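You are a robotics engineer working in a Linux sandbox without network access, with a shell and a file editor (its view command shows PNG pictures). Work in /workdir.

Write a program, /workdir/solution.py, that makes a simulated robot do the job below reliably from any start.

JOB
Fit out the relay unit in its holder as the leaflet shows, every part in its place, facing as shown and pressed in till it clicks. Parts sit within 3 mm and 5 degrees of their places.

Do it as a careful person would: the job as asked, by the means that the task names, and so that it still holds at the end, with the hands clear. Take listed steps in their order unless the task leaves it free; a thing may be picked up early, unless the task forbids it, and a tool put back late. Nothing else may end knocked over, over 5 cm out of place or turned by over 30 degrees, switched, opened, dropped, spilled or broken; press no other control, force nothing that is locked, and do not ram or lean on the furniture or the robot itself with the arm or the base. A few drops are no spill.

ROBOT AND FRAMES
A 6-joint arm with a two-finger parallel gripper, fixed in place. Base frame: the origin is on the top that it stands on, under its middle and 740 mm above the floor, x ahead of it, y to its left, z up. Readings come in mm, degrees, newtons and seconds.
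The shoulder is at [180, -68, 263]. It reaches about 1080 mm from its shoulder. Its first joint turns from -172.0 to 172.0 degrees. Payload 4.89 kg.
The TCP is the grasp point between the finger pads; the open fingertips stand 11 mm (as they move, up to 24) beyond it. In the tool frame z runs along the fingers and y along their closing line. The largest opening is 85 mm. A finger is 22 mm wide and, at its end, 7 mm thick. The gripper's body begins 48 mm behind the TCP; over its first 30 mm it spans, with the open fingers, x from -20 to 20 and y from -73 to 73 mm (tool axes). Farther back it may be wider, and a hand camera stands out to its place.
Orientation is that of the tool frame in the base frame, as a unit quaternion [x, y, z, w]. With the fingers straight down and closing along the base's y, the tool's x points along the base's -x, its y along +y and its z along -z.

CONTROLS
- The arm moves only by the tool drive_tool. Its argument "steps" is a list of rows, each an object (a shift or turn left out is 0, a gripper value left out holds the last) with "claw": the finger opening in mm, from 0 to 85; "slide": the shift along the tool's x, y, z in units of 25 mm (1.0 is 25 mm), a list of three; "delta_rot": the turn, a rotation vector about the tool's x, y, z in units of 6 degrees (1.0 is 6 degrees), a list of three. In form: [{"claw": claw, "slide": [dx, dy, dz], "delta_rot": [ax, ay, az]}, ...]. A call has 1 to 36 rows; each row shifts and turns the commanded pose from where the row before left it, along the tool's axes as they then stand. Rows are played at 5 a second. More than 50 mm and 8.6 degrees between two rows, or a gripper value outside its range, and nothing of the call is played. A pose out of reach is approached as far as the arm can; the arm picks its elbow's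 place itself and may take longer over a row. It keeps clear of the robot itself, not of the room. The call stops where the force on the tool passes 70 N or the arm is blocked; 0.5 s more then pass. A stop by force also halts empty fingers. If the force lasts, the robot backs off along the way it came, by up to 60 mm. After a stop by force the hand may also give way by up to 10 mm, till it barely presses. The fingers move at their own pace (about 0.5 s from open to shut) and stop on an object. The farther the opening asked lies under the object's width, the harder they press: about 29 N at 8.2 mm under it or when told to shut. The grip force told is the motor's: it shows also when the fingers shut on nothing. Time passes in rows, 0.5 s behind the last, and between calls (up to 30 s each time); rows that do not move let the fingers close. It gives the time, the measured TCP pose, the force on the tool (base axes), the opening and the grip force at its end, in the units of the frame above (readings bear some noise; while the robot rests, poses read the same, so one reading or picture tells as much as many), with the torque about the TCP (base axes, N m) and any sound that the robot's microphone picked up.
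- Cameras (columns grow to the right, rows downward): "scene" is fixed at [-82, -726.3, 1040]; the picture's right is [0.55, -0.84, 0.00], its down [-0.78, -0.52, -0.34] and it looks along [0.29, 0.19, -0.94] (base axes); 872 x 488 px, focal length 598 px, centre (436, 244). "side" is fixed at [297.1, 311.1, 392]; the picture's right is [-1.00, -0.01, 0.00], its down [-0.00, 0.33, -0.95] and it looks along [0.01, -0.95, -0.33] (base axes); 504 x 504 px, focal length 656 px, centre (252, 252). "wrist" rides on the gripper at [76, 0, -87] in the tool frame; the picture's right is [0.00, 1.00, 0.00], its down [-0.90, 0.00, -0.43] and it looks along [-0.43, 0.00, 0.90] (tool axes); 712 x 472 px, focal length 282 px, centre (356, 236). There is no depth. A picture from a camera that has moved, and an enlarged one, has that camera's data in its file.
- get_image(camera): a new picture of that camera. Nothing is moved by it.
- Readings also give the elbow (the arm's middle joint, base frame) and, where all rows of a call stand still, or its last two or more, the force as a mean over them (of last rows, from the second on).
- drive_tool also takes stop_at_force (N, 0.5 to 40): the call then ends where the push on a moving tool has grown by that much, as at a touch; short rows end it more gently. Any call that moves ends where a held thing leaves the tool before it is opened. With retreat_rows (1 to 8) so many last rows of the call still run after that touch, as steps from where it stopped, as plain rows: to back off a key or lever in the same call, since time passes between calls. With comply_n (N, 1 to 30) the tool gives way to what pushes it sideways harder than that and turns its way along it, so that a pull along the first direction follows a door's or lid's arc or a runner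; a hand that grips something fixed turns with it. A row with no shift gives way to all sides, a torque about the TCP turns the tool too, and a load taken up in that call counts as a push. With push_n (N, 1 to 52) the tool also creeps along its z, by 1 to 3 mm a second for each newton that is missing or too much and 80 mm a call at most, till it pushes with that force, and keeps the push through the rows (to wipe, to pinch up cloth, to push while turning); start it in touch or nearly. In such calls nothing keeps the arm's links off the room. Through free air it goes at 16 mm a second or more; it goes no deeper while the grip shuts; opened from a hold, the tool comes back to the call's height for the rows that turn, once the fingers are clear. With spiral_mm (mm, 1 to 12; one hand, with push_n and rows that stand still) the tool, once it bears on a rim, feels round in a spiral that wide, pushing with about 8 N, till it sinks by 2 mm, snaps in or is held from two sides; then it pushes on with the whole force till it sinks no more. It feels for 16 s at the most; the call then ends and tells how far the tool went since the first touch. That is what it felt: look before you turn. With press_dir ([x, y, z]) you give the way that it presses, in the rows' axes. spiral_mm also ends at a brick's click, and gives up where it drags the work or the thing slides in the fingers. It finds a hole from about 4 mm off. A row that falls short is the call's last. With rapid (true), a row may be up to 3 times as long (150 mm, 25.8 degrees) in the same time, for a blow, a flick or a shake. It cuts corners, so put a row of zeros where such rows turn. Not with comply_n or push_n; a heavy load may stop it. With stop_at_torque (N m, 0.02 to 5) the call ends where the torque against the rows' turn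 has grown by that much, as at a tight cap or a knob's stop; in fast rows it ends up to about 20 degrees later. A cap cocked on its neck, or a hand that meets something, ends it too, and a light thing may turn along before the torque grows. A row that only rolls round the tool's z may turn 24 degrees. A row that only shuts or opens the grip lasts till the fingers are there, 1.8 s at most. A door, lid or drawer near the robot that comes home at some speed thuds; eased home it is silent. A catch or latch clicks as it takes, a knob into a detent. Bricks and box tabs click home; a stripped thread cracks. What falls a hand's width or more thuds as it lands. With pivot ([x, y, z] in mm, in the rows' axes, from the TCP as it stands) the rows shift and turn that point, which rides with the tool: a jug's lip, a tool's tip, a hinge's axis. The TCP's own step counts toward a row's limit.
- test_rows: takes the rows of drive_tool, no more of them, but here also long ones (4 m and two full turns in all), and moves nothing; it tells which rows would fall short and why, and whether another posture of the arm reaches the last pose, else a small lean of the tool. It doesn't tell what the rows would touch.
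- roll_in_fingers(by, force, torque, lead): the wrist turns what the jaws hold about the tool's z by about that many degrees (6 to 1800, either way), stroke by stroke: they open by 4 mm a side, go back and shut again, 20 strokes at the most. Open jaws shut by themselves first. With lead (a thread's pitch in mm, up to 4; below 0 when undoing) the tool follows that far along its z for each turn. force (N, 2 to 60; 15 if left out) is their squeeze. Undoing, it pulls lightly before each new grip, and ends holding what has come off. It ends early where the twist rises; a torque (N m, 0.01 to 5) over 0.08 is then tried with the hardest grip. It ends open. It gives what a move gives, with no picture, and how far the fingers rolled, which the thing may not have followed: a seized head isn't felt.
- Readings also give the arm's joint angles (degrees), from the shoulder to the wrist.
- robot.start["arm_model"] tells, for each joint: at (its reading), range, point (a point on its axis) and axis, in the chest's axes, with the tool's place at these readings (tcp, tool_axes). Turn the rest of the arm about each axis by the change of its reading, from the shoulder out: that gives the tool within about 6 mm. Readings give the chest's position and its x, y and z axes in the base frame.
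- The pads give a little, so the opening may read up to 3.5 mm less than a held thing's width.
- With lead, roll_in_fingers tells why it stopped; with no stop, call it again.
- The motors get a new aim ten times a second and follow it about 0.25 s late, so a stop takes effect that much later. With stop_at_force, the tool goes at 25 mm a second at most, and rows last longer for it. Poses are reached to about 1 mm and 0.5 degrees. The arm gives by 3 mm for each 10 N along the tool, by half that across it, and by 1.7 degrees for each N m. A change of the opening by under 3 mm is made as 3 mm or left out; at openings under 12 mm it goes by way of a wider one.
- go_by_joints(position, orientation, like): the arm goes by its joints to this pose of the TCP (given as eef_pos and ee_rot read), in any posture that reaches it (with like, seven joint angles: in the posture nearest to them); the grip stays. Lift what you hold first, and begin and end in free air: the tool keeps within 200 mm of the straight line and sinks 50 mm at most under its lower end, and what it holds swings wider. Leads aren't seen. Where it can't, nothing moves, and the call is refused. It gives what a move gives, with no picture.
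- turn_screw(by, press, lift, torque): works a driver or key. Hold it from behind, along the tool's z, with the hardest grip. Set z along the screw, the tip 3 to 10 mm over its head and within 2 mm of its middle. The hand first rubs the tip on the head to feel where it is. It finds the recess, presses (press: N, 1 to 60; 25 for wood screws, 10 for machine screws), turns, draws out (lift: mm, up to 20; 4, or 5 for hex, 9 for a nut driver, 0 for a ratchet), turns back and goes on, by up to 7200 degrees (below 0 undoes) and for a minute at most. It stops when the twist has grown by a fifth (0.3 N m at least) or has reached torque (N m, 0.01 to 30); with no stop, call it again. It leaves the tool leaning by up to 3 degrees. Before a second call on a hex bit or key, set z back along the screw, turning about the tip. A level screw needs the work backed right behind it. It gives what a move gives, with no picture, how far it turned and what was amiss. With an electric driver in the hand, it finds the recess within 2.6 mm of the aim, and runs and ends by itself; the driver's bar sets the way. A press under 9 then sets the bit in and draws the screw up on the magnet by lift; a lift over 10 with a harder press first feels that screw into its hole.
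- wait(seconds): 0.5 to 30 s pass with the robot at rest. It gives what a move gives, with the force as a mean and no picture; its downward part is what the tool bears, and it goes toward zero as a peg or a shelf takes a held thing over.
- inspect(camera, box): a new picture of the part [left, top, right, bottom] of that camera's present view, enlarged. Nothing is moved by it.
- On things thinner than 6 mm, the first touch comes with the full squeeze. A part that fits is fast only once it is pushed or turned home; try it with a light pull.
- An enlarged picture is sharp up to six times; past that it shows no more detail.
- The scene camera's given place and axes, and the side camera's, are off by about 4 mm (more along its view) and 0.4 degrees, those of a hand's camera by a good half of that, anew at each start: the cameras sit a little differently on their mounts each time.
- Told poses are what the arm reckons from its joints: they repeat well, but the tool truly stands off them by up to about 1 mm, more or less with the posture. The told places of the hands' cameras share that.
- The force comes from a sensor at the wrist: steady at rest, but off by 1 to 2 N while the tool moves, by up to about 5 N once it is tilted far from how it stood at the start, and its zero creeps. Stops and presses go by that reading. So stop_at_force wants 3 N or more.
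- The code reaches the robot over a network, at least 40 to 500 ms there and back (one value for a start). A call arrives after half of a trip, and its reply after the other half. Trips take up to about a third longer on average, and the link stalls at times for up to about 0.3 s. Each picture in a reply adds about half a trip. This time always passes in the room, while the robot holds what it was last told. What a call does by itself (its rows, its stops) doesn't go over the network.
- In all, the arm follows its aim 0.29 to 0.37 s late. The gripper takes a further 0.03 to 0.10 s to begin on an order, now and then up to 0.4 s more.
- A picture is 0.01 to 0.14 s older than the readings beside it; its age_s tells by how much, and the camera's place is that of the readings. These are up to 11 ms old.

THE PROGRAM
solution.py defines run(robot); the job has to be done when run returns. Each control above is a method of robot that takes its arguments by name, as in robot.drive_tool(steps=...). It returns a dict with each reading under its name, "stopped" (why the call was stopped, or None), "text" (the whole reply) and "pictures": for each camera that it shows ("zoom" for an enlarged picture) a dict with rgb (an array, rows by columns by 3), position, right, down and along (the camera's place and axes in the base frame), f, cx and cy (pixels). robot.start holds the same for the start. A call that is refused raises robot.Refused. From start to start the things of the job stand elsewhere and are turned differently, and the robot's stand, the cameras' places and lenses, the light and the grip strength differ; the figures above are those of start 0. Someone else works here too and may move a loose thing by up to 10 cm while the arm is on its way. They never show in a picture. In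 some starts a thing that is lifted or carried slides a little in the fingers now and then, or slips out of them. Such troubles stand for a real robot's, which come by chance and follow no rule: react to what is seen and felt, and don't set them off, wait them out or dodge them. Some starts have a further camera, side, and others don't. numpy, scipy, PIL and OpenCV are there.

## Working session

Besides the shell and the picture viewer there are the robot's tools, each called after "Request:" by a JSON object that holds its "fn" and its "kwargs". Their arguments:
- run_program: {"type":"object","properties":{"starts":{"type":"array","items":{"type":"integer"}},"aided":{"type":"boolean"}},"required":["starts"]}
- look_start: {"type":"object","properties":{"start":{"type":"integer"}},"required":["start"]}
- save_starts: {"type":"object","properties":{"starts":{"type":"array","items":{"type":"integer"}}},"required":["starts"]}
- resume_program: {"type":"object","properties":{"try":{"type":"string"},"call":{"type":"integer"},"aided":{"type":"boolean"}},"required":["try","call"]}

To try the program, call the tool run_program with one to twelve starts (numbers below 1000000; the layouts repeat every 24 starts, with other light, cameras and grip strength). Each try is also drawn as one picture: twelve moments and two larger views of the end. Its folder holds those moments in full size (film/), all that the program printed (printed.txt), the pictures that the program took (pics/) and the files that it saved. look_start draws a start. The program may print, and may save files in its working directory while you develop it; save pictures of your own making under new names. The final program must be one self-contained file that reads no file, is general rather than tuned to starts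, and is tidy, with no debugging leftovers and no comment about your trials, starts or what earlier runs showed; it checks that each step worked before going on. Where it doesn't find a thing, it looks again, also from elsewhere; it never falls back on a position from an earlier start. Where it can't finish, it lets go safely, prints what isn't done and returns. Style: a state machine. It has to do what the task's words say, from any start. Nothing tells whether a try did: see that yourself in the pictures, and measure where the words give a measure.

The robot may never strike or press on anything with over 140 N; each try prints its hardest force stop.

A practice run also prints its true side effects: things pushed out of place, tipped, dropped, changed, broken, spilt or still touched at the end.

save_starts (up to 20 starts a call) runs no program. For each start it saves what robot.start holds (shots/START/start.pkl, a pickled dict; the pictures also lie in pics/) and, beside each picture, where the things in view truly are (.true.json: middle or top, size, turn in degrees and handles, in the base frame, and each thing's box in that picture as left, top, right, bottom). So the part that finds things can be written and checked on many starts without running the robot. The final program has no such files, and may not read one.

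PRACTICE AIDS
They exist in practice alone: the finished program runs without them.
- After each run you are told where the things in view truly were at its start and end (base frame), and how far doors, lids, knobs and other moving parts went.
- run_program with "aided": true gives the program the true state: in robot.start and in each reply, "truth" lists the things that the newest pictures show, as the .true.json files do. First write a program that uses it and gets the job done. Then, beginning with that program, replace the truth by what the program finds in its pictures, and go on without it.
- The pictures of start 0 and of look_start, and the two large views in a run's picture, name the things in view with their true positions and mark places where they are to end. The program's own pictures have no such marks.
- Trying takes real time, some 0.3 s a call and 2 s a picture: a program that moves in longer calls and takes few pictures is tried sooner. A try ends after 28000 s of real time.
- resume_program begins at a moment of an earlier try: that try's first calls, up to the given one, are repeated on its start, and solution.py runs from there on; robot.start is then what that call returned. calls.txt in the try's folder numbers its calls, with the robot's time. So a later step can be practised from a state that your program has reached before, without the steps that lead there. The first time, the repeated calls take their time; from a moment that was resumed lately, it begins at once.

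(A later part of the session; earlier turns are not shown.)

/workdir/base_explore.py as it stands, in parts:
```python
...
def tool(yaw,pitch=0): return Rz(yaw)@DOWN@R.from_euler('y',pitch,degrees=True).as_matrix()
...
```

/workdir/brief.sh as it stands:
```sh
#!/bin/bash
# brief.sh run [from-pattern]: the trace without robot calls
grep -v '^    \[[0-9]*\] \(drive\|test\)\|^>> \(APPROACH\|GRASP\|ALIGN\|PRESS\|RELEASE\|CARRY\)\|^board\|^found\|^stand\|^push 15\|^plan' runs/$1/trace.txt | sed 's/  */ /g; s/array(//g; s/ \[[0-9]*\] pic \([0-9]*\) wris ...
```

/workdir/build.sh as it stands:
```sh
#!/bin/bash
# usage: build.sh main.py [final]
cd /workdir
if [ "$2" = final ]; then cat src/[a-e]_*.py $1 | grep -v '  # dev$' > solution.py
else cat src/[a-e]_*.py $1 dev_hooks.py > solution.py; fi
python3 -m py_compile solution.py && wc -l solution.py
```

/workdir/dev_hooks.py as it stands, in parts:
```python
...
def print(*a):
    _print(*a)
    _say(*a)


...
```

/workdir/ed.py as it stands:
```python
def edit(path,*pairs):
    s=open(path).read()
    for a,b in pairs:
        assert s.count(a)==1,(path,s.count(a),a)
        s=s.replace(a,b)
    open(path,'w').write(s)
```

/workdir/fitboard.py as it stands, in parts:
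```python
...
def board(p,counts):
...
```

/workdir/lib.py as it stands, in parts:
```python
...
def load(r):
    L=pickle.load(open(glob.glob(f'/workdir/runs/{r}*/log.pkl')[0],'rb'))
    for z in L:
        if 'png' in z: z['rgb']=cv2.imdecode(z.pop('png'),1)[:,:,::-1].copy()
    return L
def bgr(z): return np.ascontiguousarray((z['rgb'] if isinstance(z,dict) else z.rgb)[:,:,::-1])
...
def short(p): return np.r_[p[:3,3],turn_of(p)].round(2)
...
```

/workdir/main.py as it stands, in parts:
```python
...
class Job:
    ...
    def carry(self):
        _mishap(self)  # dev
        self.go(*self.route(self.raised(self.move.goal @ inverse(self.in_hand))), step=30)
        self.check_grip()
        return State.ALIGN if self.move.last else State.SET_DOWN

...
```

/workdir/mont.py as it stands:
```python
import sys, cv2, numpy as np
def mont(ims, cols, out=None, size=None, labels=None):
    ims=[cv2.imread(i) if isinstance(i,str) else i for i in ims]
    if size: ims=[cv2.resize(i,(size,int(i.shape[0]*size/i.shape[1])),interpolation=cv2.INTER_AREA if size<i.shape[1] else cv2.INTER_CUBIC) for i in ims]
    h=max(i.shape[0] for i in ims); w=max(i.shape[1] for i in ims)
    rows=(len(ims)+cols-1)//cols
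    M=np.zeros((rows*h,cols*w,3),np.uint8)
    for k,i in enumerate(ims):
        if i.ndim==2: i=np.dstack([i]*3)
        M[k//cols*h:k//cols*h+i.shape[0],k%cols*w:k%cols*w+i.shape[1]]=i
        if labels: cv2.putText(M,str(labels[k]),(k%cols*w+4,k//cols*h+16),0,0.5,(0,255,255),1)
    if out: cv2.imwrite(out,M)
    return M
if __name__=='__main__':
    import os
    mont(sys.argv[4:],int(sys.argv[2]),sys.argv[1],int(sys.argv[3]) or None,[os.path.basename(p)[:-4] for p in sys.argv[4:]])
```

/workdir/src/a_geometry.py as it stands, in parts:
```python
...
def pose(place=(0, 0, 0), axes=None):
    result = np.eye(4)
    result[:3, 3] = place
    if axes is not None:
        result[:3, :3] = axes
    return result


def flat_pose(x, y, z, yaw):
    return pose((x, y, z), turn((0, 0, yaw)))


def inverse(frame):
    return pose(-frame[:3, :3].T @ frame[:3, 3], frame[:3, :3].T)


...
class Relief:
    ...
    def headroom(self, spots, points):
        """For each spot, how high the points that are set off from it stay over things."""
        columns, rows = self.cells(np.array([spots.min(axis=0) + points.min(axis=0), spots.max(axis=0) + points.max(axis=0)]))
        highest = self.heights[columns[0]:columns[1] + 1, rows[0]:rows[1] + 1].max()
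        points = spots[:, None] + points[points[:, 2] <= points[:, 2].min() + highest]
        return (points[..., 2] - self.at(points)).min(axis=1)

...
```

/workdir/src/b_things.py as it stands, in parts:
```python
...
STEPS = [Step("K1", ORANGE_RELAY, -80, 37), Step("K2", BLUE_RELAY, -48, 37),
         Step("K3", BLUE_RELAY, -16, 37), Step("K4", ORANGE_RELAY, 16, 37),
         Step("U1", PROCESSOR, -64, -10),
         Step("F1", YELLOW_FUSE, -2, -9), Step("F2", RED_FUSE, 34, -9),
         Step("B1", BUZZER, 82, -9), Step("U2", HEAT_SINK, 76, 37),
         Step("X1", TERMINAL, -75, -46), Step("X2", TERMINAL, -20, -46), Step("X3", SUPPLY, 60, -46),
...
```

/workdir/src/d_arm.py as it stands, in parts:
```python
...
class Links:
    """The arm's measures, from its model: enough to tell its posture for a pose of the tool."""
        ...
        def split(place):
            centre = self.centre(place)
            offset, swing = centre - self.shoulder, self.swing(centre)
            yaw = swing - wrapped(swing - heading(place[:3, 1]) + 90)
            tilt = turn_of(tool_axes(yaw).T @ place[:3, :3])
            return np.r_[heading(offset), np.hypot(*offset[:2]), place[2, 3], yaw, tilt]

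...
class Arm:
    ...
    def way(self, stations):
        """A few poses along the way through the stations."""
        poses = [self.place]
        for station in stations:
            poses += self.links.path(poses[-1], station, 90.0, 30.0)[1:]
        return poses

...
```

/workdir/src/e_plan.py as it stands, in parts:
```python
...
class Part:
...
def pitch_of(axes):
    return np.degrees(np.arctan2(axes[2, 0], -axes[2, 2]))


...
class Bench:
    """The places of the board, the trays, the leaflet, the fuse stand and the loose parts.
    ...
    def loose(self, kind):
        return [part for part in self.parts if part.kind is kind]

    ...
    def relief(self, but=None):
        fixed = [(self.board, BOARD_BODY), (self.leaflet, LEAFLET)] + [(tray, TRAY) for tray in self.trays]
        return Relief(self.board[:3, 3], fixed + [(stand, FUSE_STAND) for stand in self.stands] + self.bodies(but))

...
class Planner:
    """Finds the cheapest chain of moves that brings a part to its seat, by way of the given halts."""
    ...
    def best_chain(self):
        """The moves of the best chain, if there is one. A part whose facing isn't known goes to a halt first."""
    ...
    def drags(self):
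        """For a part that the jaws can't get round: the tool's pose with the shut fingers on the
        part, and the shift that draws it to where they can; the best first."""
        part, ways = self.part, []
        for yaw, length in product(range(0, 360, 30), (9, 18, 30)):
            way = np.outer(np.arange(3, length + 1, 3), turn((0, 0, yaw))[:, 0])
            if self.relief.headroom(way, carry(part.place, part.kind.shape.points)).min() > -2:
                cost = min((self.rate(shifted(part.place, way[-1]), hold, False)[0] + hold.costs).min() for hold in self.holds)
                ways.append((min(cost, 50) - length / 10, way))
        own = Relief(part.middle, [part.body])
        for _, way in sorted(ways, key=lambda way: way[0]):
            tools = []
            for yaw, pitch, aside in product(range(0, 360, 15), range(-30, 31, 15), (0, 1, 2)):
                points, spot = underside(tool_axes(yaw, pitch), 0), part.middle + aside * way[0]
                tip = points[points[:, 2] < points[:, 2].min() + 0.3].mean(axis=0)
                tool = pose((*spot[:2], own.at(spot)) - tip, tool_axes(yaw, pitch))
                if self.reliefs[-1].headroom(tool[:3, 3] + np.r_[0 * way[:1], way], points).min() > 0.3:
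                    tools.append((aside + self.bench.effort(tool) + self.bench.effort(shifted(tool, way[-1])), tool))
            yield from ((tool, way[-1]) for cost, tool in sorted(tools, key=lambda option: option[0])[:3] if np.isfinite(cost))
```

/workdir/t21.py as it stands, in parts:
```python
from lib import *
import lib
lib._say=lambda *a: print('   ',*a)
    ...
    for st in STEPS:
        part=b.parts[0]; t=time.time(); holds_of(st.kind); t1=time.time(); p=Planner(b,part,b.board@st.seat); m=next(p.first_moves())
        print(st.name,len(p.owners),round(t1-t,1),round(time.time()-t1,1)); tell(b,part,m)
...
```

```bash
cd /workdir; sed -i 's/m=next(p.first_moves())/part.facing_known=True; m=p.best_chain()[0]/' t21.py; sed -i 's/^import lib$/import lib/' t21.py; python3 t21.py 2>&1 | grep -v plan | paste - - | cut -c1-170; cat > t50.py <<'E'
from lib import *
import lib, sys
lib._say=lambda *a: print('   ',*a)
K={k.name:k for k in {s.kind for s in STEPS}}
def bench_at(r,i):
    L=load(r); s=int(r.split('start')[1])%24
    links=Links(pickle.load(open(f'shots/{s}/start.pkl','rb')))
    z=[z for z in L[:i+1] if z.get('bench')][-1]; d=z['bench']
    b=Bench(links,d['board'],d['trays'],d['leaflet'],[s for s in STEPS if s.name in d['fitted']])
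    b.stands=d['stands']; b.parts=[Part(K[n],p) for n,p in d['parts']]; b.bare_spot=b.board@pose((0,-170,0))
    return b,[s for s in STEPS if s.name==z['step']][0],L
def halts(b,kind): return [b.bare_spot@flat_pose(0,0,0,yaw)@r for r in kind.rests for yaw in range(0,360,45)]
if __name__=='__main__':
    b,st,L=bench_at(sys.argv[1],int(sys.argv[2]))
    part=b.loose(st.kind)[0]; print(short(part.place),[carry(inverse(t),part.middle) for t in b.trays])
    t=time.time(); p=Planner(b,part,b.board@st.seat,halts(b,st.kind)); print(time.time()-t,np.isfinite(p.costs).sum(axis=1))
    for m in p.best_chain(): print(m.ends,round(pitch_of(m.pick)),round(pitch_of(m.put)),m.width,m.tool[:3,3])
    t=time.time(); d=list(islice(p.drags(),20)); print('drags',len(d),[(round(pitch_of(s)),e) for s,e in d[:7:3]],round(time.time()-t))
E
./brief.sh 032_start164 120 | tail -22; python3 t50.py 032_start164 53
```

```text
K1 58632 0.4 1.0	      pitch 0 0 w 12.6 tool [ 0.  -2.  37.5] open 22 19 last True goal up [-0.  0.  1.] cam [-0. -1. -0.]
K2 58632 0.4 0.8	      pitch 0 0 w 12.6 tool [ 0. -2. 33.] open 22 19 last True goal up [-0.  0.  1.] cam [-0. -1. -0.]
K3 58632 0.0 0.6	      pitch 0 0 w 12.6 tool [ 0. -2. 33.] open 22 19 last True goal up [-0.  0.  1.] cam [-0. -1. -0.]
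K4 58632 0.0 0.6	      pitch 0 0 w 12.6 tool [ 0.  -2.  37.5] open 22 19 last True goal up [-0.  0.  1.] cam [-0. -1. -0.]
U1 16798 0.3 0.4	      pitch -15 -15 w 21.0 tool [-10.8   0.   36.5] open 30 27 last True goal up [-0.  0.  1.] cam [-0.96 -0.   -0.26]
F1 42768 0.3 0.6	      pitch -5 -5 w 5.4 tool [-1.9  0.  34. ] open 14 13 last True goal up [-0.  0.  1.] cam [-0.99 -0.   -0.09]
F2 42768 0.3 0.5	      pitch 0 0 w 5.4 tool [-0.   0.  33.3] open 14 13 last True goal up [-0.  0.  1.] cam [-1. -0.  0.]
B1 47768 0.3 0.5	      pitch -20 -20 w 23.0 tool [-7.6  0.  33. ] open 32 29 last True goal up [-0.  0.  1.] cam [-0.94 -0.   -0.34]
U2 71720 0.5 0.7	      pitch -5 -5 w 24.0 tool [-1.5  0.  33. ] open 33 30 last True goal up [-0.  0.  1.] cam [-0.99 -0.   -0.09]
X1 69276 0.4 0.7	      pitch 0 0 w 14.9 tool [-0.   0.  32.8] open 24 21 last True goal up [-0.  0.  1.] cam [-1. -0.  0.]
X2 69276 0.0 0.6	      pitch -15 -15 w 14.9 tool [-5.3  0.  34.8] open 24 21 last True goal up [-0.  0.  1.] cam [-0.96 -0.   -0.26]
X3 71220 0.4 0.7	      pitch 0 0 w 16.8 tool [ 0.  -0.  32.8] open 26 23 last True goal up [-0.  0.  1.] cam [-0. -1. -0.]
rails 20640 0.2 0.4	      pitch 0 0 w 44.8 tool [-0.   0.  36.1] open 54 51 last True goal up [-0.  0.  1.] cam [-1. -0.  0.]
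grasp red fuse [ 103.53 -917.26 6.21 -72.78 68.57 -65.14] pitch 3 0 yaw 4 w 19.0 z [ 0. -24.6 12.75] last False goal up 
#46 hover 0.94 [-0.73 -0.19 0.13 0.07 -0.37 -0. ]
#47 at 0.97 [-0.15 0.02 0.1 -0. -0.19 -0.01] tool off [-0.14 0.79 0.14 0.16 0.26 0.28]
Trouble in GRASP: the grip on the red fuse is amiss
>> RECOVER F2
>> CHOOSE F2
>> SEARCH F2
#48 search [(0.93, [ 111., -945., 6.])), (0.9, [ 111., -945., 6.])), (0.9, [ 111., -945., 6.])), (0.9, [ 111., -945., 7.
#49 #50 #51 close 0.87 [ 102.44 -946.9 5.91 63.27 79.32 78.68] [ 0.01 1. -0.01] 2.9292409272327196
>> CHOOSE F2
>> READ_RATING F2
#52 hover 0.95 [ 0.45 0.02 -0.75 0.14 0.69 -0.07]
nought 0
#53 hover 0.95 [ 0.16 0.02 0.65 -0.02 -0.51 0.01]
nought 0
#54 hover 0.98 [ 0.42 0.19 0.24 0.05 -0.04 0.09]
nought 0
>> CHOOSE F2
>> DRAG F2
Trouble in DRAG: no way to get at the red fuse
>> LEAVE F2
Not done: red fuse at F2, buzzer at B1, terminal block at X1, orange relay at K1, blue relay at K2, blue relay at K3, or
[ 101.81 -947.5     5.9   -75.04   60.51  -59.62] [array([ 87.31, -56.87,   5.8 ]), array([ 658.39, -208.17,    5.8 ])]
7.515089988708496 [   0 5097  388  380  370  397  386  380  372  398 5470 5925 5803 5780 5427 5938 5842 5816 4891 5156 4968 5117 4891 5156 4968 5117 5427 5938 5842 5816 5470 5925 5803 5780  386  380  372  398  388
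  380  370  397]
drags 0 [] 0
```

```bash
cd /workdir; python3 - <<'E'
from ed import edit
edit('src/e_plan.py',('''self.relief.headroom(way, carry(part.place''','''self.relief.headroom(way[1:], carry(part.place'''))
E
python3 t50.py 032_start164 53 | tail -1; python3 t50.py 032_start158 36 | tail -4; python3 t50.py 032_start40 33 | tail -4; python3 t50.py 032_start186 17 | tail -4
```

```text
drags 20 [(-30, array([ 0., 30.,  0.])), (-30, array([ 0., 18.,  0.])), (-30, array([-9.  , 15.59,  0.  ]))] 4
    plan 36.0 42 [(41, 0, 0), (1, 60, -45)]
(0, np.int64(41)) 0 0 19.0 [  0.   -23.85  12.75]
(np.int64(41), np.int64(1)) 60 -30 19.0 [  0.   -20.07  29.52]
drags 20 [(0, array([30.,  0.,  0.])), (0, array([25.98, 15.  ,  0.  ])), (0, array([15.  , 25.98,  0.  ]))] 6
    plan 25.7 42 [(37, 0, -45), (1, 60, -225)]
(0, np.int64(37)) 0 0 19.0 [  0.   -23.85  12.75]
(np.int64(37), np.int64(1)) 60 -30 19.0 [  0.   -20.45  30.17]
drags 20 [(0, array([30.,  0.,  0.])), (0, array([25.98, 15.  ,  0.  ])), (0, array([15.  , 25.98,  0.  ]))] 6
[ 303.22 -594.35   22.2   -66.86  -75.95   75.65] [array([-265.82,  -19.84,   22.  ]), array([313.29,  40.5 ,  22.  ])]
5.454270839691162 [   0 4975  329  327  173  336  328  327  172  338 3276 5793 5383 5643 3197 5795 5412 5671 3538 4956 3906 4927 3538 4956 3906 4927 3197 5795 5412 5671 3276 5793 5383 5643  328  327  172  338  329
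  327  173  336]
drags 20 [(0, array([-7.79, -4.5 ,  0.  ])), (0, array([-15.59,  -9.  ,   0.  ])), (0, array([-7.79,  4.5 ,  0.  ]))] 4
```

```bash
cd /workdir; ./build.sh main.py; cat >> solution.py <<'E'
_DROPS=['X1','F2','B1']; _FIRST=['X1','F2','B1']; _UPTO=3; _SEED=11
E
```

```text
1995 solution.py
```

Request:
{"fn": "run_program", "kwargs": {"starts": [180,139,158,40,186,164], "aided": true}}

```text
start 180: the program ran to its end; ended at 746 s after 287 calls; force stops 0; side effects: none; picture: runs/034_start180/film.png
truly, at the start (base frame, mm): power relay middle [321.0, 182.0, 18.0], turned 18.0 degrees; power relay middle [233.0, 163.0, 18.0], turned 2.0 degrees; power relay middle [306.0, 251.0, 18.0], turned 26.0 degrees; power relay middle [218.0, 231.0, 18.0], turned 7.0 degrees; blade fuse middle [853.0, 156.0, 17.0], turned 12.0 degrees; blade fuse middle [902.0, 166.0, 17.0], turned 12.0 degrees; terminal block middle [822.0, 209.0, 16.0], turned 20.0 degrees; terminal block middle [910.0, 227.0, 16.0], turned 6.0 degrees; supply block middle [810.0, 263.0, 16.0], turned 4.0 degrees; processor module middle [894.0, 280.0, 13.0], turned 17.0 degrees; heat sink middle [800.0, 314.0, 17.0], turned 24.0 degrees; buzzer middle [883.0, 331.0, 14.0], turned 12.0 degrees; relay guard middle [246.0, 316.0, 21.0], turned 14.0 degrees; relay unit middle [550.0, 273.0, 18.0], turned 0.0 degrees; relay kit tray middle [261.0, 246.0, 6.0], turned 12.0 degrees
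truly, at the end (base frame, mm): power relay middle [321.0, 182.0, 18.0], turned 18.0 degrees; power relay middle [233.0, 163.0, 18.0], turned 2.0 degrees; power relay middle [306.0, 251.0, 18.0], turned 26.0 degrees; power relay middle [218.0, 231.0, 18.0], turned 7.0 degrees; blade fuse middle [584.0, 264.0, 30.0], turned 0.0 degrees; blade fuse middle [902.0, 166.0, 17.0], turned 12.0 degrees; terminal block middle [608.0, 249.0, 27.0], turned 19.0 degrees; terminal block middle [475.0, 227.0, 33.0], turned 0.0 degrees; supply block middle [810.0, 263.0, 16.0], turned 4.0 degrees; processor module middle [894.0, 280.0, 13.0], turned 17.0 degrees; heat sink middle [800.0, 314.0, 17.0], turned 24.0 degrees; buzzer middle [632.0, 264.0, 30.0], turned -22.0 degrees; relay guard middle [246.0, 316.0, 21.0], turned 14.0 degrees; relay unit middle [550.0, 274.0, 18.0], turned 0.0 degrees; relay kit tray middle [261.0, 246.0, 6.0], turned 12.0 degrees; leaflet middle [606.0, 544.0, 133.0], turned -4.0 degrees
Trouble in CARRY: the red fuse slipped from the fingers
Trouble in GRASP: the red fuse isn't between the fingers
Trouble in GRASP: the red fuse isn't between the fingers
Trouble in GRASP: the red fuse isn't between the fingers
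Trouble in GRASP: the red fuse isn't between the fingers
Trouble in GRASP: the grip on the red fuse is amiss
Trouble in CARRY: the buzzer slipped from the fingers
Trouble in CARRY: the terminal block slipped from the fingers

start 139: the program ran to its end; ended at 509 s after 223 calls; force stops 0; side effects: none; picture: runs/034_start139/film.png
truly, at the start (base frame, mm): power relay middle [164.0, -269.0, 18.0], turned -102.0 degrees; power relay middle [192.0, -183.0, 18.0], turned -118.0 degrees; power relay middle [230.0, -291.0, 18.0], turned -94.0 degrees; power relay middle [258.0, -205.0, 18.0], turned -113.0 degrees; blade fuse middle [110.0, -855.0, 17.0], turned -74.0 degrees; blade fuse middle [124.0, -903.0, 17.0], turned -74.0 degrees; terminal block middle [161.0, -820.0, 16.0], turned -66.0 degrees; terminal block middle [185.0, -907.0, 16.0], turned -80.0 degrees; supply block middle [214.0, -805.0, 16.0], turned -82.0 degrees; processor module middle [236.0, -887.0, 13.0], turned -69.0 degrees; heat sink middle [264.0, -791.0, 17.0], turned -62.0 degrees; buzzer middle [287.0, -873.0, 14.0], turned -74.0 degrees; relay guard middle [317.0, -272.0, 21.0], turned -106.0 degrees; relay unit middle [273.0, -550.0, 18.0], turned -90.0 degrees; leaflet middle [564.0, -488.0, 133.0], turned -89.0 degrees; relay kit tray middle [249.0, -250.0, 6.0], turned -108.0 degrees
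truly, at the end (base frame, mm): power relay middle [164.0, -269.0, 18.0], turned -102.0 degrees; power relay middle [192.0, -183.0, 18.0], turned -118.0 degrees; power relay middle [230.0, -291.0, 18.0], turned -94.0 degrees; power relay middle [258.0, -205.0, 18.0], turned -113.0 degrees; blade fuse middle [264.0, -584.0, 30.0], turned -90.0 degrees; blade fuse middle [123.0, -903.0, 17.0], turned -74.0 degrees; terminal block middle [141.0, -533.0, 8.0], turned 151.0 degrees; terminal block middle [227.0, -475.0, 33.0], turned -90.0 degrees; supply block middle [213.0, -806.0, 16.0], turned -82.0 degrees; processor module middle [236.0, -887.0, 13.0], turned -69.0 degrees; heat sink middle [263.0, -791.0, 17.0], turned -62.0 degrees; buzzer middle [264.0, -632.0, 30.0], turned -11.0 degrees; relay guard middle [317.0, -272.0, 21.0], turned -106.0 degrees; relay unit middle [274.0, -550.0, 18.0], turned -90.0 degrees; relay kit tray middle [249.0, -250.0, 6.0], turned -108.0 degrees; leaflet middle [564.0, -488.0, 133.0], turned -89.0 degrees
Trouble in CARRY: the red fuse slipped from the fingers
Trouble in CARRY: the buzzer slipped from the fingers
Trouble in CARRY: the terminal block slipped from the fingers

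start 158: the program ran to its end; ended at 371 s after 175 calls; force stops 0; side effects: none; picture: runs/034_start158/film.png
truly, at the start (base frame, mm): power relay middle [219.0, -356.0, 18.0], turned -61.0 degrees; power relay middle [185.0, -272.0, 18.0], turned -77.0 degrees; power relay middle [284.0, -329.0, 18.0], turned -53.0 degrees; power relay middle [249.0, -246.0, 18.0], turned -72.0 degrees; blade fuse middle [117.0, -871.0, 17.0], turned -100.0 degrees; blade fuse middle [108.0, -920.0, 17.0], turned -100.0 degrees; terminal block middle [178.0, -862.0, 16.0], turned -92.0 degrees; terminal block middle [162.0, -950.0, 16.0], turned -106.0 degrees; supply block middle [232.0, -872.0, 16.0], turned -108.0 degrees; processor module middle [217.0, -955.0, 13.0], turned -95.0 degrees; heat sink middle [283.0, -881.0, 17.0], turned -88.0 degrees; buzzer middle [268.0, -964.0, 14.0], turned -100.0 degrees; relay guard middle [338.0, -258.0, 21.0], turned -65.0 degrees; fuse stand middle [112.0, -896.0, 9.0], turned -100.0 degrees
truly, at the end (base frame, mm): power relay middle [219.0, -356.0, 18.0], turned -61.0 degrees; power relay middle [185.0, -272.0, 18.0], turned -77.0 degrees; power relay middle [284.0, -329.0, 18.0], turned -53.0 degrees; power relay middle [249.0, -246.0, 18.0], turned -72.0 degrees; blade fuse middle [263.0, -635.0, 30.0], turned -90.0 degrees; blade fuse middle [108.0, -920.0, 17.0], turned -100.0 degrees; terminal block middle [143.0, -841.0, 12.0], turned 3.0 degrees; terminal block middle [226.0, -526.0, 33.0], turned -90.0 degrees; supply block middle [232.0, -872.0, 16.0], turned -108.0 degrees; processor module middle [217.0, -955.0, 13.0], turned -95.0 degrees; heat sink middle [283.0, -881.0,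 17.0], turned -88.0 degrees; buzzer middle [263.0, -682.0, 30.0], turned -99.0 degrees; relay guard middle [338.0, -258.0, 21.0], turned -65.0 degrees; relay unit middle [273.0, -600.0, 18.0], turned -90.0 degrees; relay kit tray middle [271.0, -285.0, 6.0], turned -67.0 degrees; leaflet middle [513.0, -674.0, 133.0], turned -80.0 degrees
Trouble in CARRY: the red fuse slipped from the fingers
Trouble in CARRY: the terminal block slipped from the fingers

start 40: the program ran to its end; ended at 1883 s after 653 calls; force stops 0; side effects: none; picture: runs/034_start40/film.png
truly, at the start (base frame, mm): power relay middle [170.0, -331.0, 18.0], turned -80.0 degrees; power relay middle [163.0, -241.0, 18.0], turned -96.0 degrees; power relay middle [240.0, -326.0, 18.0], turned -72.0 degrees; power relay middle [233.0, -236.0, 18.0], turned -91.0 degrees; blade fuse middle [210.0, -842.0, 17.0], turned -78.0 degrees; blade fuse middle [221.0, -891.0, 17.0], turned -78.0 degrees; terminal block middle [263.0, -810.0, 16.0], turned -70.0 degrees; terminal block middle [282.0, -898.0, 16.0], turned -84.0 degrees; supply block middle [317.0, -798.0, 16.0], turned -86.0 degrees; processor module middle [335.0, -881.0, 13.0], turned -73.0 degrees; heat sink middle [367.0, -787.0, 17.0], turned -66.0 degrees; buzzer middle [386.0, -870.0, 14.0], turned -78.0 degrees; relay guard middle [313.0, -276.0, 21.0], turned -84.0 degrees; leaflet middle [557.0, -479.0, 133.0], turned -83.0 degrees; relay unit middle [273.0, -550.0, 18.0], turned -90.0 degrees; relay kit tray middle [241.0, -281.0, 6.0], turned -86.0 degrees
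truly, at the end (base frame, mm): power relay middle [170.0, -331.0, 18.0], turned -80.0 degrees; power relay middle [163.0, -241.0, 18.0], turned -96.0 degrees; power relay middle [240.0, -326.0, 18.0], turned -72.0 degrees; power relay middle [233.0, -236.0, 18.0], turned -91.0 degrees; blade fuse middle [263.0, -584.0, 30.0], turned -90.0 degrees; blade fuse middle [222.0, -892.0, 17.0], turned -78.0 degrees; terminal block middle [264.0, -811.0, 16.0], turned -70.0 degrees; terminal block middle [283.0, -899.0, 16.0], turned -84.0 degrees; supply block middle [317.0, -799.0, 16.0], turned -86.0 degrees; processor module middle [335.0, -883.0, 13.0], turned -76.0 degrees; heat sink middle [368.0, -789.0, 17.0], turned -66.0 degrees; buzzer middle [102.0, -548.0, 12.0], turned 7.0 degrees; relay guard middle [313.0, -276.0, 21.0], turned -84.0 degrees; small parts tray middle [295.0, -851.0, 6.0], turned -78.0 degrees; fuse stand middle [217.0, -867.0, 9.0], turned -78.0 degrees; relay unit middle [273.0, -550.0, 18.0], turned -90.0 degrees
Trouble in CARRY: the red fuse slipped from the fingers
Trouble in GRASP: the red fuse isn't between the fingers
Trouble in GRASP: the red fuse isn't between the fingers
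Trouble in CARRY: the buzzer slipped from the fingers
Trouble in CARRY: stopped in row 3: the held thing left the tool; the commanded pose is now the measured one
Trouble in CARRY: stopped in row 3: the held thing left the tool; the commanded pose is now the measured one
Trouble in APPROACH: the buzzer isn't where it was
Trouble in SEARCH: no buzzer is to be seen
Trouble in SEARCH: no buzzer is to be seen
Trouble in SEARCH: no buzzer is to be seen
Not done: buzzer at B1, terminal block at X1, orange relay at K1, blue relay at K2, blue relay at K3, orange relay at K4, processor module at U1, yellow fuse at F1, heat sink at U2, terminal block at X2, supply block at X3, relay guard at rails

start 186: the program ran to its end; ended at 601 s after 278 calls; force stops 0; side effects: none; picture: runs/034_start186/film.png
truly, at the start (base frame, mm): power relay middle [177.0, -329.0, 18.0], turned -84.0 degrees; power relay middle [177.0, -239.0, 18.0], turned -100.0 degrees; power relay middle [247.0, -329.0, 18.0], turned -76.0 degrees; power relay middle [247.0, -239.0, 18.0], turned -95.0 degrees; blade fuse middle [111.0, -767.0, 17.0], turned -122.0 degrees; blade fuse middle [85.0, -809.0, 17.0], turned -122.0 degrees; terminal block middle [171.0, -781.0, 16.0], turned -114.0 degrees; terminal block middle [123.0, -857.0, 16.0], turned -128.0 degrees; supply block middle [218.0, -810.0, 16.0], turned -130.0 degrees; processor module middle [172.0, -882.0, 13.0], turned -117.0 degrees; heat sink middle [262.0, -838.0, 17.0], turned -110.0 degrees; buzzer middle [216.0, -910.0, 14.0], turned -122.0 degrees; relay guard middle [324.0, -284.0, 21.0], turned -88.0 degrees; relay unit middle [273.0, -550.0, 18.0], turned -90.0 degrees; fuse stand middle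 [98.0, -788.0, 9.0], turned -122.0 degrees; relay kit tray middle [252.0, -284.0, 6.0], turned -90.0 degrees
truly, at the end (base frame, mm): power relay middle [177.0, -329.0, 18.0], turned -84.0 degrees; power relay middle [177.0, -239.0, 18.0], turned -100.0 degrees; power relay middle [247.0, -329.0, 18.0], turned -76.0 degrees; power relay middle [247.0, -239.0, 18.0], turned -95.0 degrees; blade fuse middle [263.0, -584.0, 30.0], turned -90.0 degrees; blade fuse middle [85.0, -809.0, 17.0], turned -122.0 degrees; terminal block middle [143.0, -643.0, 12.0], turned 132.0 degrees; terminal block middle [227.0, -474.0, 33.0], turned -90.0 degrees; supply block middle [218.0, -810.0, 16.0], turned -130.0 degrees; processor module middle [172.0, -882.0, 13.0], turned -117.0 degrees; heat sink middle [262.0, -838.0, 17.0], turned -110.0 degrees; buzzer middle [263.0, -632.0, 30.0], turned 83.0 degrees; relay guard middle [324.0, -284.0, 21.0], turned -88.0 degrees; relay unit middle [273.0, -550.0, 18.0], turned -90.0 degrees; relay kit tray middle [252.0, -284.0, 6.0], turned -90.0 degrees; leaflet middle [553.0, -431.0, 133.0], turned -88.0 degrees
Trouble in CARRY: the red fuse slipped from the fingers
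Trouble in CARRY: the buzzer slipped from the fingers
Trouble in APPROACH: the buzzer isn't where it was
Trouble in CARRY: the terminal block slipped from the fingers
X1 spiral [-0.81 -0.21  0.92 -0.38 -0.13 -0.06]

start 164: the program ran to its end; ended at 554 s after 253 calls; force stops 0; side effects: none; picture: runs/034_start164/film.png
truly, at the start (base frame, mm): power relay middle [172.0, -321.0, 18.0], turned -77.0 degrees; power relay middle [161.0, -231.0, 18.0], turned -93.0 degrees; power relay middle [241.0, -312.0, 18.0], turned -69.0 degrees; power relay middle [230.0, -223.0, 18.0], turned -88.0 degrees; blade fuse middle [93.0, -832.0, 17.0], turned -92.0 degrees; blade fuse middle [92.0, -882.0, 17.0], turned -92.0 degrees; terminal block middle [152.0, -814.0, 16.0], turned -84.0 degrees; terminal block middle [149.0, -904.0, 16.0], turned -98.0 degrees; supply block middle [207.0, -815.0, 16.0], turned -100.0 degrees; processor module middle [204.0, -900.0, 13.0], turned -87.0 degrees; heat sink middle [259.0, -817.0, 17.0], turned -80.0 degrees; buzzer middle [256.0, -902.0, 14.0], turned -92.0 degrees; relay guard middle [312.0, -258.0, 21.0], turned -81.0 degrees; relay unit middle [223.0, -550.0, 18.0], turned -90.0 degrees; relay kit tray middle [241.0, -267.0, 6.0], turned -83.0 degrees; leaflet middle [503.0, -573.0, 133.0], turned -89.0 degrees
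truly, at the end (base frame, mm): power relay middle [172.0, -321.0, 18.0], turned -77.0 degrees; power relay middle [241.0, -312.0, 18.0], turned -69.0 degrees; power relay middle [230.0, -223.0, 18.0], turned -88.0 degrees; blade fuse middle [213.0, -585.0, 30.0], turned -90.0 degrees; blade fuse middle [92.0, -878.0, 17.0], turned -92.0 degrees; terminal block middle [132.0, -605.0, 10.0], turned 92.0 degrees; terminal block middle [176.0, -476.0, 33.0], turned -91.0 degrees; supply block middle [208.0, -811.0, 16.0], turned -100.0 degrees; processor module middle [204.0, -897.0, 13.0], turned -87.0 degrees; heat sink middle [259.0, -814.0, 17.0], turned -80.0 degrees; buzzer middle [213.0, -633.0, 30.0], turned -171.0 degrees; relay guard middle [312.0, -258.0, 21.0], turned -81.0 degrees; relay unit middle [223.0, -551.0, 18.0], turned -90.0 degrees; relay kit tray middle [241.0, -267.0, 6.0], turned -83.0 degrees; leaflet middle [503.0, -573.0, 133.0], turned -89.0 degrees; small parts tray middle [173.0, -857.0, 6.0], turned -92.0 degrees
Trouble in CARRY: the red fuse slipped from the fingers
Trouble in GRASP: the buzzer isn't between the fingers
Trouble in CARRY: the buzzer slipped from the fingers
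Trouble in CARRY: the terminal block slipped from the fingers
```

```bash
cd /workdir; f() { ./brief.sh $1 175 | sed -n "/$2/,\$p" | grep -v '^search\|^tray\|^clutter\|^>> \(CHOOSE\|RECOVER\|SEARCH\|READ\|SET\)\|^nought' | sed 's/search \[\(.\{60\}\).*/search \1/' | head -$3; }; f 034_start180 MISHAP 48; echo; f 034_start40 MISHAP 95
```

```text
MISHAP [744.92 219.3 63.3 -2.52 21.76 11.94] 21.96730828666376
Trouble in CARRY: the red fuse slipped from the fingers
#13 search (0.76, [686., 179., 6.])), (0.76, [686., 179., 6.])), (0.75,
#14 #15 #16 close 0.88 [680.08 170.75 1.95 -87.58 23.59 -24.95] [ 0.01 -1. 0. ] -0.8566384531415512
>> FIND_ROOM F2
#17 clutter 0.42082578
grasp red fuse [680.08 170.75 1.95 -87.58 23.59 -24.95] pitch 0 0 yaw 59 w 19.0 z [ 0. -23.85 12.75] last False goal up [ 0. -1. 0.] chain 2
#18 hover 0.92 [-0.08 0.29 0.32 -0.02 -0. 0.01]
#19 at 0.94 [-0.07 0.06 0.39 -0.01 -0.06 0.02] tool off [ 0.24 -0.21 -4.26 0.08 0.08 0.05]
Trouble in GRASP: the red fuse isn't between the fingers
#20 search (0.68, [685., 179., 6.])), (0.68, [685., 179., 6.])), (0.68,
#21 #22 #23 close 0.86 [680.16 170.84 1.95 31.62 108.89 112. ] [0.03 1. 0.02] -0.8917641008117418
grasp red fuse [680.16 170.84 1.95 -86.08 25. -22.92] pitch 1 0 yaw -121 w 19.0 z [ 0. -23.85 12.75] last False goal up [-0. -1. 0.] chain 2
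#24 hover 0.83 [-0.03 0.14 0.1 0.02 0.41 -0.06]
#25 at 0.84 [-0.2 -0.02 -0.17 0.02 0.57 -0.05] tool off [ 0.32 0.09 -2.99 0.12 -0.04 -0.63]
Trouble in GRASP: the red fuse isn't between the fingers
#26 search (0.71, [686., 179., 6.])), (0.71, [686., 179., 6.])), (0.7, 
#27 #28 #29 close 0.89 [680.09 170.8 2.4 -87.83 23.86 -24.66] [ 0.01 -1. -0. ] -0.42054644279367626
grasp red fuse [680.09 170.8 2.4 -87.83 23.86 -24.66] pitch 0 0 yaw 59 w 19.0 z [ 0. -23.85 12.75] last False goal up [ 0. -1. 0.] chain 2
#30 hover 0.91 [-0.23 0.41 -0.03 0.01 0.02 0. ]
#31 at 0.94 [ 0.07 0.09 0.36 0. -0.07 0.01] tool off [-0.18 -0.09 -3.82 -0.02 -0.2 -0.12]
Trouble in GRASP: the red fuse isn't between the fingers
#32 search (0.7, [685., 179., 6.])), (0.7, [685., 179., 6.])), (0.68, [
#33 #34 #35 close 0.89 [680.05 170.92 2.02 29.68 109.77 109.21] [-0.01 1. -0. ] -0.8369634470818412
grasp red fuse [680.05 170.92 2.02 -87.87 23.76 -24.92] pitch 0 0 yaw -121 w 19.0 z [ 0. -23.85 12.75] last False goal up [-0. -1. 0.] chain 2
#36 hover 0.81 [ 0.07 0.04 -0.15 0. -0.7 0.02]
#37 at 0.81 [0. 0.08 0.16 0. 0.39 0. ] tool off [ 0.08 0.16 -3.74 0.12 0.23 -0.51]
Trouble in GRASP: the red fuse isn't between the fingers
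#38 search (0.78, [685., 179., 7.])), (0.78, [685., 179., 7.])), (0.77,
#39 #40 #41 close 0.84 [680.23 170.78 1.78 30.73 108.53 111.71] [0.02 1. 0.02] -0.9091089971269586
grasp red fuse [680.23 170.78 1.78 -86.03 24.36 -23.61] pitch 14 15 yaw 59 w 19.0 z [ 0. -26.11 13.53] last False goal up [ 0. -1. 0.] chain 2
#42 hover 0.96 [-0.05 0.26 0.23 -0.08 -0.17 -0.01]
#43 at 0.91 [-0.03 0.06 0.18 -0.04 -0.02 -0. ] tool off [ 0.56 -0.41 -2.45 0.04 -0.06 -0.19]
Trouble in GRASP: the grip on the red fuse is amiss
#44 search (0.79, [685., 178., 7.])), (0.79, [685., 178., 7.])), (0.76,
#45 #46 #47 close 0.9 [680.39 169.48 2.02 -88.25 20.86 -21.88] [ 0.01 -1. 0. ] -0.7827305040405803
grasp red fuse [680.39 169.48 2.02 -88.25 20.86 -21.88] pitch -15 -15 yaw 63 w 19.0 z [ 0. -26.11 11.97] last False goal up [ 0. -1. 0.] chain 2
#48 hover 0.92 [-0.35 0.34 0.06 0. 0.01 0.02]
#49 at 0.94 [ 0.1 0.08 0.34 -0.02 -0.12 0.03] tool off [ 0.8 0.04 -1.31 0.24 -0. 0.1 ]
#50 held 1.0 [ 0.1 0.1 -0.3] [0. 0.9 0.5]
down [-0.09 0.24 -0.29 -0.15 -0.21 -0.14]
#51 hover 0.82 [ 0.28 0.52 -0.39 0.24 -0.25 0.08]
grasp red fuse [539.29 100.71 2.15 68.96 69.33 69.74] pitch 60 -30 yaw 0 w 19.0 z [ 0. 20.45 30.17] last True goal up [ 0. -0. 1.] chain 1
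#52 hover 0.94 [ 0.41 -0.1 0.19 0.05 0.31 0.01]
#53 at 0.77 [-0.24 0.06 -0.1 0.01 -0.03 0. ] tool off [-1.32 0.39 0.7 0.26 0. -0.11]
#54 held 0.99 [0.1 0.5 0. ] [-0.2 0.9 -0.2]
#55 held 0.99 [0.1 0.5 0.1] [-0.2 0.5 -0.2]
touch [ 0.35 0.21 6.23 -0.29 0.16 0.16]

MISHAP [ 245.1 -640.59 77.23 -11.56 -14.45 -76.95] -16.946869060052208
Trouble in CARRY: the red fuse slipped from the fingers
#13 search (0.62, [ 248., -689., 13.])), (0.62, [ 248., -689., 13.])), 
#14 #15 #16 close 0.74 [ 251.77 -697.44 9.84 -80.62 60.8 80.84] [-1. -0. 0.] 0.3587208801546655
>> FIND_ROOM F2
#17 clutter 0.39821884
grasp red fuse [ 251.77 -697.44 9.84 -57.26 -75.93 -57.65] pitch 0 0 yaw -74 w 5.4 z [16.93 0. 12.75] last False goal up [ 1. -0. 0.] chain 2
#18 hover 0.8 [-0.22 0.13 0.04 -0.18 -0.07 -0.02]
#19 at 0.83 [-0.04 0.26 -0.44 -0.04 -0.02 0.03] tool off [-0.34 -0.52 -3.4 0.28 0.02 -0.16]
Trouble in GRASP: the red fuse isn't between the fingers
#20 search (0.7, [ 249., -687., 13.])), (0.7, [ 249., -687., 13.])), (0
#21 #22 #23 close 0.69 [ 251.65 -697.39 9.49 -57.62 -75.71 -58.29] [1. 0. 0.01] 0.014511551236800813
grasp red fuse [ 251.65 -697.39 9.49 -57.62 -75.71 -58.29] pitch -15 -15 yaw -75 w 5.4 z [19.05 0. 17.85] last False goal up [ 1. -0. 0.] chain 2
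#24 hover 0.83 [-0.33 0.19 -0.07 0.01 -0.02 -0.01]
#25 at 0.84 [-0.04 0.17 -0.43 0.34 0.03 0.07] tool off [-0.08 -0.05 -3.02 -0.25 0.1 0.42]
Trouble in GRASP: the red fuse isn't between the fingers
#26 search (0.57, [ 247., -681., 16.])), (0.54, [ 246., -682., 13.])), 
#27 #28 #29 close 0.81 [ 251.59 -697.28 9.61 -80.8 61. 80.33] [-1. -0.01 -0. ] 0.06349193616442328
grasp red fuse [ 251.59 -697.28 9.61 -57.55 -76.23 -57.85] pitch 15 15 yaw -74 w 5.4 z [19.05 0. 7.65] last False goal up [ 1. -0. 0.] chain 2
#30 hover 0.96 [-0.06 0.34 -0.2 0.28 0.13 0.06]
#31 at 0.76 [-0.02 -0.09 -0.13 -0.33 0.06 0.08] tool off [ 0.58 -0.08 0.4 0.01 -0.22 -0.33]
#32 held 1.0 [ 0. 0.2 -0.1] [ 0.1 0.1 -0.3]
down [-0.77 0.06 -0.35 0.09 0.25 -0.01]
#33 hover 0.72 [-0.31 0.03 2.03 0.49 -0.04 -0.01]
grasp red fuse [ 100.81 -555.87 9.87 -68.66 -69.5 -68.8 ] pitch -30 60 yaw -89 w 5.4 z [19.11 0. 30.71] last True goal up [-0. -0. 1.] chain 1
#34 hover 0.77 [-0.45 -0.04 -1.73 -0.76 0.01 0.02]
#35 at 0.68 [-0.24 0.3 -0.21 0.51 -0.01 0.03] tool off [-0.76 -0.35 -0.03 0.44 0.16 0.61]
#36 held 0.97 [ 0.4 0.1 -0.9] [ 0.1 -3.2 -0.1]
#37 held 0.98 [-0.7 -0. 0.6] [ 0.1 1. -0. ]
touch [ 0.11 -0.07 5.2 -0.19 0.29 -0.14]
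#38 seated 1.0 [ 0.17 -0.5 0.16 0.07 -0.21 -0.48]
#39 search []
#40 search []
#41 search []
#42 search []
#43 search (0.38, [ 309., -492., 38.])), (0.36, [ 310., -492., 38.])), 
#44 #45 #46 #47 #48 #49 close 0.18 [ 306.28 -544.35 26.63 -13.48 85.75 129.44] [-0.36 0.84 0.41] 18.843266302920316
#50 #51 #52 #53 search [(0.32, [ 216., -595., 38.])), (0.31, [ 216., -595., 38.]))]
#54 #55 #56 close 0.18 [ 235.37 -608.22 28.89 34.05 -81.04 -40.39] [0.67 0.74 0.08] 17.938951316125987
#57 search (0.41, [ 309., -574., 38.])), (0.4, [ 308., -574., 38.])), (
#58 #59 #60 #61 #62 #63 #64 search []
#65 search (0.66, [ 383., -866., 13.])), (0.66, [ 383., -866., 13.])), 
#66 #67 #68 close 0.74 [ 383.95 -867.55 4.28 0.14 -0.22 70.48] [ 0. -0. 1.] 4.242348540017725
grasp buzzer [ 383.95 -867.55 4.28 0.25 0.11 -91.52] pitch -5 -5 yaw -92 w 23.0 z [-1.81 0. 32.83] last True goal up [-0. -0. 1.] chain 1
#69 hover 0.86 [ 0.22 -0.07 -0.14 -0.07 0.09 0.6 ]
#70 at 0.83 [ 0.24 0.05 0.25 -0.01 -0.16 0.97] tool off [0.04 0.58 0.31 0.35 0.39 0.93]
MISHAP [ 366.82 -817.05 72.09 -6.64 -6.52 -89.9 ] -8.531302895642384
Trouble in CARRY: the buzzer slipped from the fingers
#71 search (0.53, [ 353., -921., 15.])), (0.51, [ 353., -921., 15.])), 
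#72 #73 #74 close 0.66 [ 350.9 -912.96 14.98 56.73 -94.18 105.87] [ 0.77 -0.64 0.02] 3.667614084537046
grasp buzzer [ 350.9 -912.96 14.98 -0.13 115.57 -115.51] pitch -16 -15 yaw -78 w 23.0 z [ 0. -25.52 5.29] last False goal up [ 0.01 -1. -0. ] chain 2
#75 hover 0.77 [-0.14 -0.51 -0.16 0.37 1.14 -0.05]
#76 at 0.74 [-0.09 0.09 0.2 -0.09 -0.46 -0.01] tool off [ 0.13 -0.37 -0.08 -0.03 0.14 0.44]
Trouble in CARRY: stopped in row 3: the held thing left the tool; the commanded pose is now the measured one
#77 search (0.66, [ 354., -922., 15.])), (0.66, [ 354., -922., 15.])), 
#78 #79 #80 close 0.66 [ 352.27 -913.9 15.19 86.49 28.33 -9.55] [-0.41 0.91 -0.02] 3.4782873528416527
grasp buzzer [ 352.27 -913.9 15.19 -0.28 117.64 -113.37] pitch -14 -15 yaw -78 w 23.0 z [ 0. -26.25 5.09] last False goal up [ 0.01 -1. -0. ] chain 2
#81 hover 0.8 [ 0.06 -0.17 0.13 -0.09 -0.64 -0. ]
#82 at 0.74 [-0.2 -0.01 0.19 0.09 0.44 -0. ] tool off [ 0.33 0.15 0.04 -0.1 -0.15 -0.67]
Trouble in CARRY: stopped in row 3: the held thing left the tool; the commanded pose is now the measured one
#83 search (0.66, [ 361., -921., 15.])), (0.66, [ 361., -921., 15.])), 
#84 #85 #86 close 0.67 [ 360.08 -912.94 15.08 53.83 -98.76 107.68] [ 0.72 -0.7 0. ] 3.596990061822382
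grasp buzzer [ 360.08 -912.94 15.08 -1.22 117.45 -115.71] pitch -15 -15 yaw -79 w 23.0 z [ 0. -25.52 5.29] last False goal up [ 0.01 -1. -0. ] chain 2
#87 hover 0.77 [-0.05 -0.18 -0. -0.06 -0.02 0.04]
#88 at 0.76 [-0.02 -0.03 0.34 -0.05 -0.02 0.01] tool off [-0.17 0.62 0.26 0.01 0.02 0.03]
#89 held 0.86 [-0.8 0.9 -0.3] [-0.4 -4.6 -0.3]
down [-0.28 0.55 -0.52 -0.15 0.08 -0.37]
grasp buzzer [ 99.49 -539.12 12.13 -8.91 123.67 -123.36] pitch 60 -30 yaw -82 w 23.0 z [ 0. -12.06 33.02] last True goal up [-0. -0. 1.] chain 1
#90 hover 0.45 [-0.17 -0.16 -1.62 0.14 0.25 0.01]
Trouble in APPROACH: the buzzer isn't where it was
#91 search (0.42, [ 101., -545., 15.])), (0.39, [ 101., -545., 15.])), 
#92 #93 #94 close 0.5 [ 99.19 -536.75 12.04 90.54 -1.38 13.45] [ 0.16 0.99 -0. ] 0.5067205515382263
#95 search (0.44, [ 101., -544., 15.])), (0.44, [ 101., -544., 15.])), 
#96 search (0.39, [ 100., -546., 15.])), (0.39, [ 100., -546., 15.])), 
#97 #98 #99 close 0.15 [ 264.1 -630.92 46.23 10.96 -173.6 -4.29] [ 0.1 0.06 -0.99] 26.396852138029242
#100 #101 #102 close 0.19 [ 235.52 -606.94 29.02 -4.58 -84.29 12.14] [ 0.98 -0.18 0.1 ] 18.269533629668786
#103 search []
#104 search (0.36, [ 313., -527., 38.])), (0.36, [ 313., -527., 38.])), 
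#105 #106 #107 #108 #109 #110 close 0.2 [ 309.98 -545.77 26.08 -41.09 -67.56 -92.73] [0.86 0.36 0.36] 17.74573582589216
#111 search (0.42, [ 306., -575., 39.])), (0.41, [ 309., -575., 38.])), 
#112 #113 #114 #115 #116 #117 #118 search []
#119 search []
#120 search []
#121 search []
#122 search []
Trouble in SEARCH: no buzzer is to be seen
>> SURVEY B1
#123 tray [ 292.77 -847.7 -1.13 0.38 0.46 -77.59]
#124 tray [ 239.07 -277.84 -0.58 -0.04 0.09 -85.71]
#125 search (0.31, [ 251., -482., 38.])), (0.31, [ 251., -482., 38.])), 
#126 #127 #128 close 0.16 [ 272.16 -474.85 28.67 -117.09 -5.28 131.99] [-0.99 -0.08 0.12] 18.065094790047773
#129 search [(0.37, [ 100., -545., 15.])), (0.37, [ 100., -545., 15.]))]
#130 #131 #132 close 0.48 [ 99.4 -536.58 11.62 81.48 -51.83 61.49] [ 0.95 0.3 -0.01] 0.016743913955174605
#133 search (0.41, [ 309., -569., 38.])), (0.37, [ 309., -507., 38.])), 
#134 #135 #136 #137 #138 #139 #140 #141 #142 #143 #144 #145 #146 #147 #148 #149 search []
```

```bash
cd /workdir; grep -n -B4 -A1 '^at 0.94 \[-0.07\|^at 0.84 \[-0.2\|^at 0.91 \[-0.03' runs/034_start180/trace.txt | cut -c1-230 | head -24; grep -n -B4 -A1 '^at 0.83 \[-0.04' runs/034_start40/trace.txt | cut -c1-230; python3 - <<'E'
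from lib import *
L=load('034_start40'); M=load('034_start180')
ims=[bgr(L[i]) for i in (7,66,72,90,92,93,19)]+[bgr(M[i]) for i in (19,25)]
mont(ims,3,'v/a.png',560,'7 66 72 90 92 93 19 m19 m25'.split())
E
```

```text
113->> GRASP F2
114-    [62] drive_tool 4  t144.7 p[686.3, 183.2, 50.2] F[0.4, -0.2, 0.2] op24.0/0.0  (1.8s)
115-    [63] drive_tool 5 {'stop_at_force': 8} t146.9 p[687.3, 182.9, 29.7] F[-0.2, 1.0, 1.6] op24.0/0.9 stopped in row 5: the force on the tool changed by as much as was asked; the commanded pos (1.7s)
116-    [64] pic 19 wrist f1688 (1.1s)
117:at 0.94 [-0.07  0.06  0.39 -0.01 -0.06  0.02] tool off [ 0.24 -0.21 -4.26  0.08  0.08  0.05]
118-Trouble in GRASP: the red fuse isn't between the fingers
--
146->> GRASP F2
147-    [82] drive_tool 4  t208.4 p[687.6, 181.9, 50.6] F[0.3, 0.6, 0.5] op24.0/0.0  (1.2s)
148-    [83] drive_tool 5 {'stop_at_force': 8} t210.5 p[688.2, 181.7, 29.0] F[-0.9, 0.8, 2.1] op24.0/0.2 stopped in row 5: the force on the tool changed by as much as was asked; the commanded pos (1.7s)
149-    [84] pic 25 wrist f1703 (1.2s)
150:at 0.84 [-0.2  -0.02 -0.17  0.02  0.57 -0.05] tool off [ 0.32  0.09 -2.99  0.12 -0.04 -0.63]
151-Trouble in GRASP: the red fuse isn't between the fingers
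--
246-    [142] drive_tool 4  t401.3 p[688.0, 182.6, 53.3] F[0.5, 0.5, 0.4] op24.0/0.1  (1.0s)
247-    [143] drive_tool 5 {'stop_at_force': 8} t403.4 p[688.2, 182.7, 30.6] F[0.0, 0.6, 2.0] op24.0/0.1 stopped in row 5: the force on the tool changed by as much as was asked; the commanded pos (1.0s)
248-    [144] drive_tool 7 {'stop_at_force': 3} t405.0 p[688.3, 182.8, 30.5] F[0.3, 0.7, 1.5] op24.0/0.0 stopped in row 3: the force on the tool changed by as much as was asked; the commanded pos (0.7s)
249-    [145] pic 43 wrist f1686 (1.0s)
250:at 0.91 [-0.03  0.06  0.18 -0.04 -0.02 -0.  ] tool off [ 0.56 -0.41 -2.45  0.04 -0.06 -0.19]
251-    [146] drive_tool 3  t407.3 p[688.3, 182.7, 30.5] F[0.5, 0.3, 1.5] op0.0/25.5  (1.1s)
112->> GRASP F2
113-    [62] drive_tool 4  t135.2 p[249.0, -686.0, 51.5] F[0.0, 0.0, 0.0] op14.0/0.1  (1.1s)
114-    [63] drive_tool 5 {'stop_at_force': 8} t137.4 p[249.1, -687.2, 30.1] F[0.2, 0.1, 1.0] op14.0/0.1 stopped in row 5: the force on the tool changed by as much as was asked; the commanded pos (1.2s)
115-    [64] pic 19 wrist f1644 (1.4s)
116:at 0.83 [-0.04  0.26 -0.44 -0.04 -0.02  0.03] tool off [-0.34 -0.52 -3.4   0.28  0.02 -0.16]
117-Trouble in GRASP: the red fuse isn't between the fingers
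```

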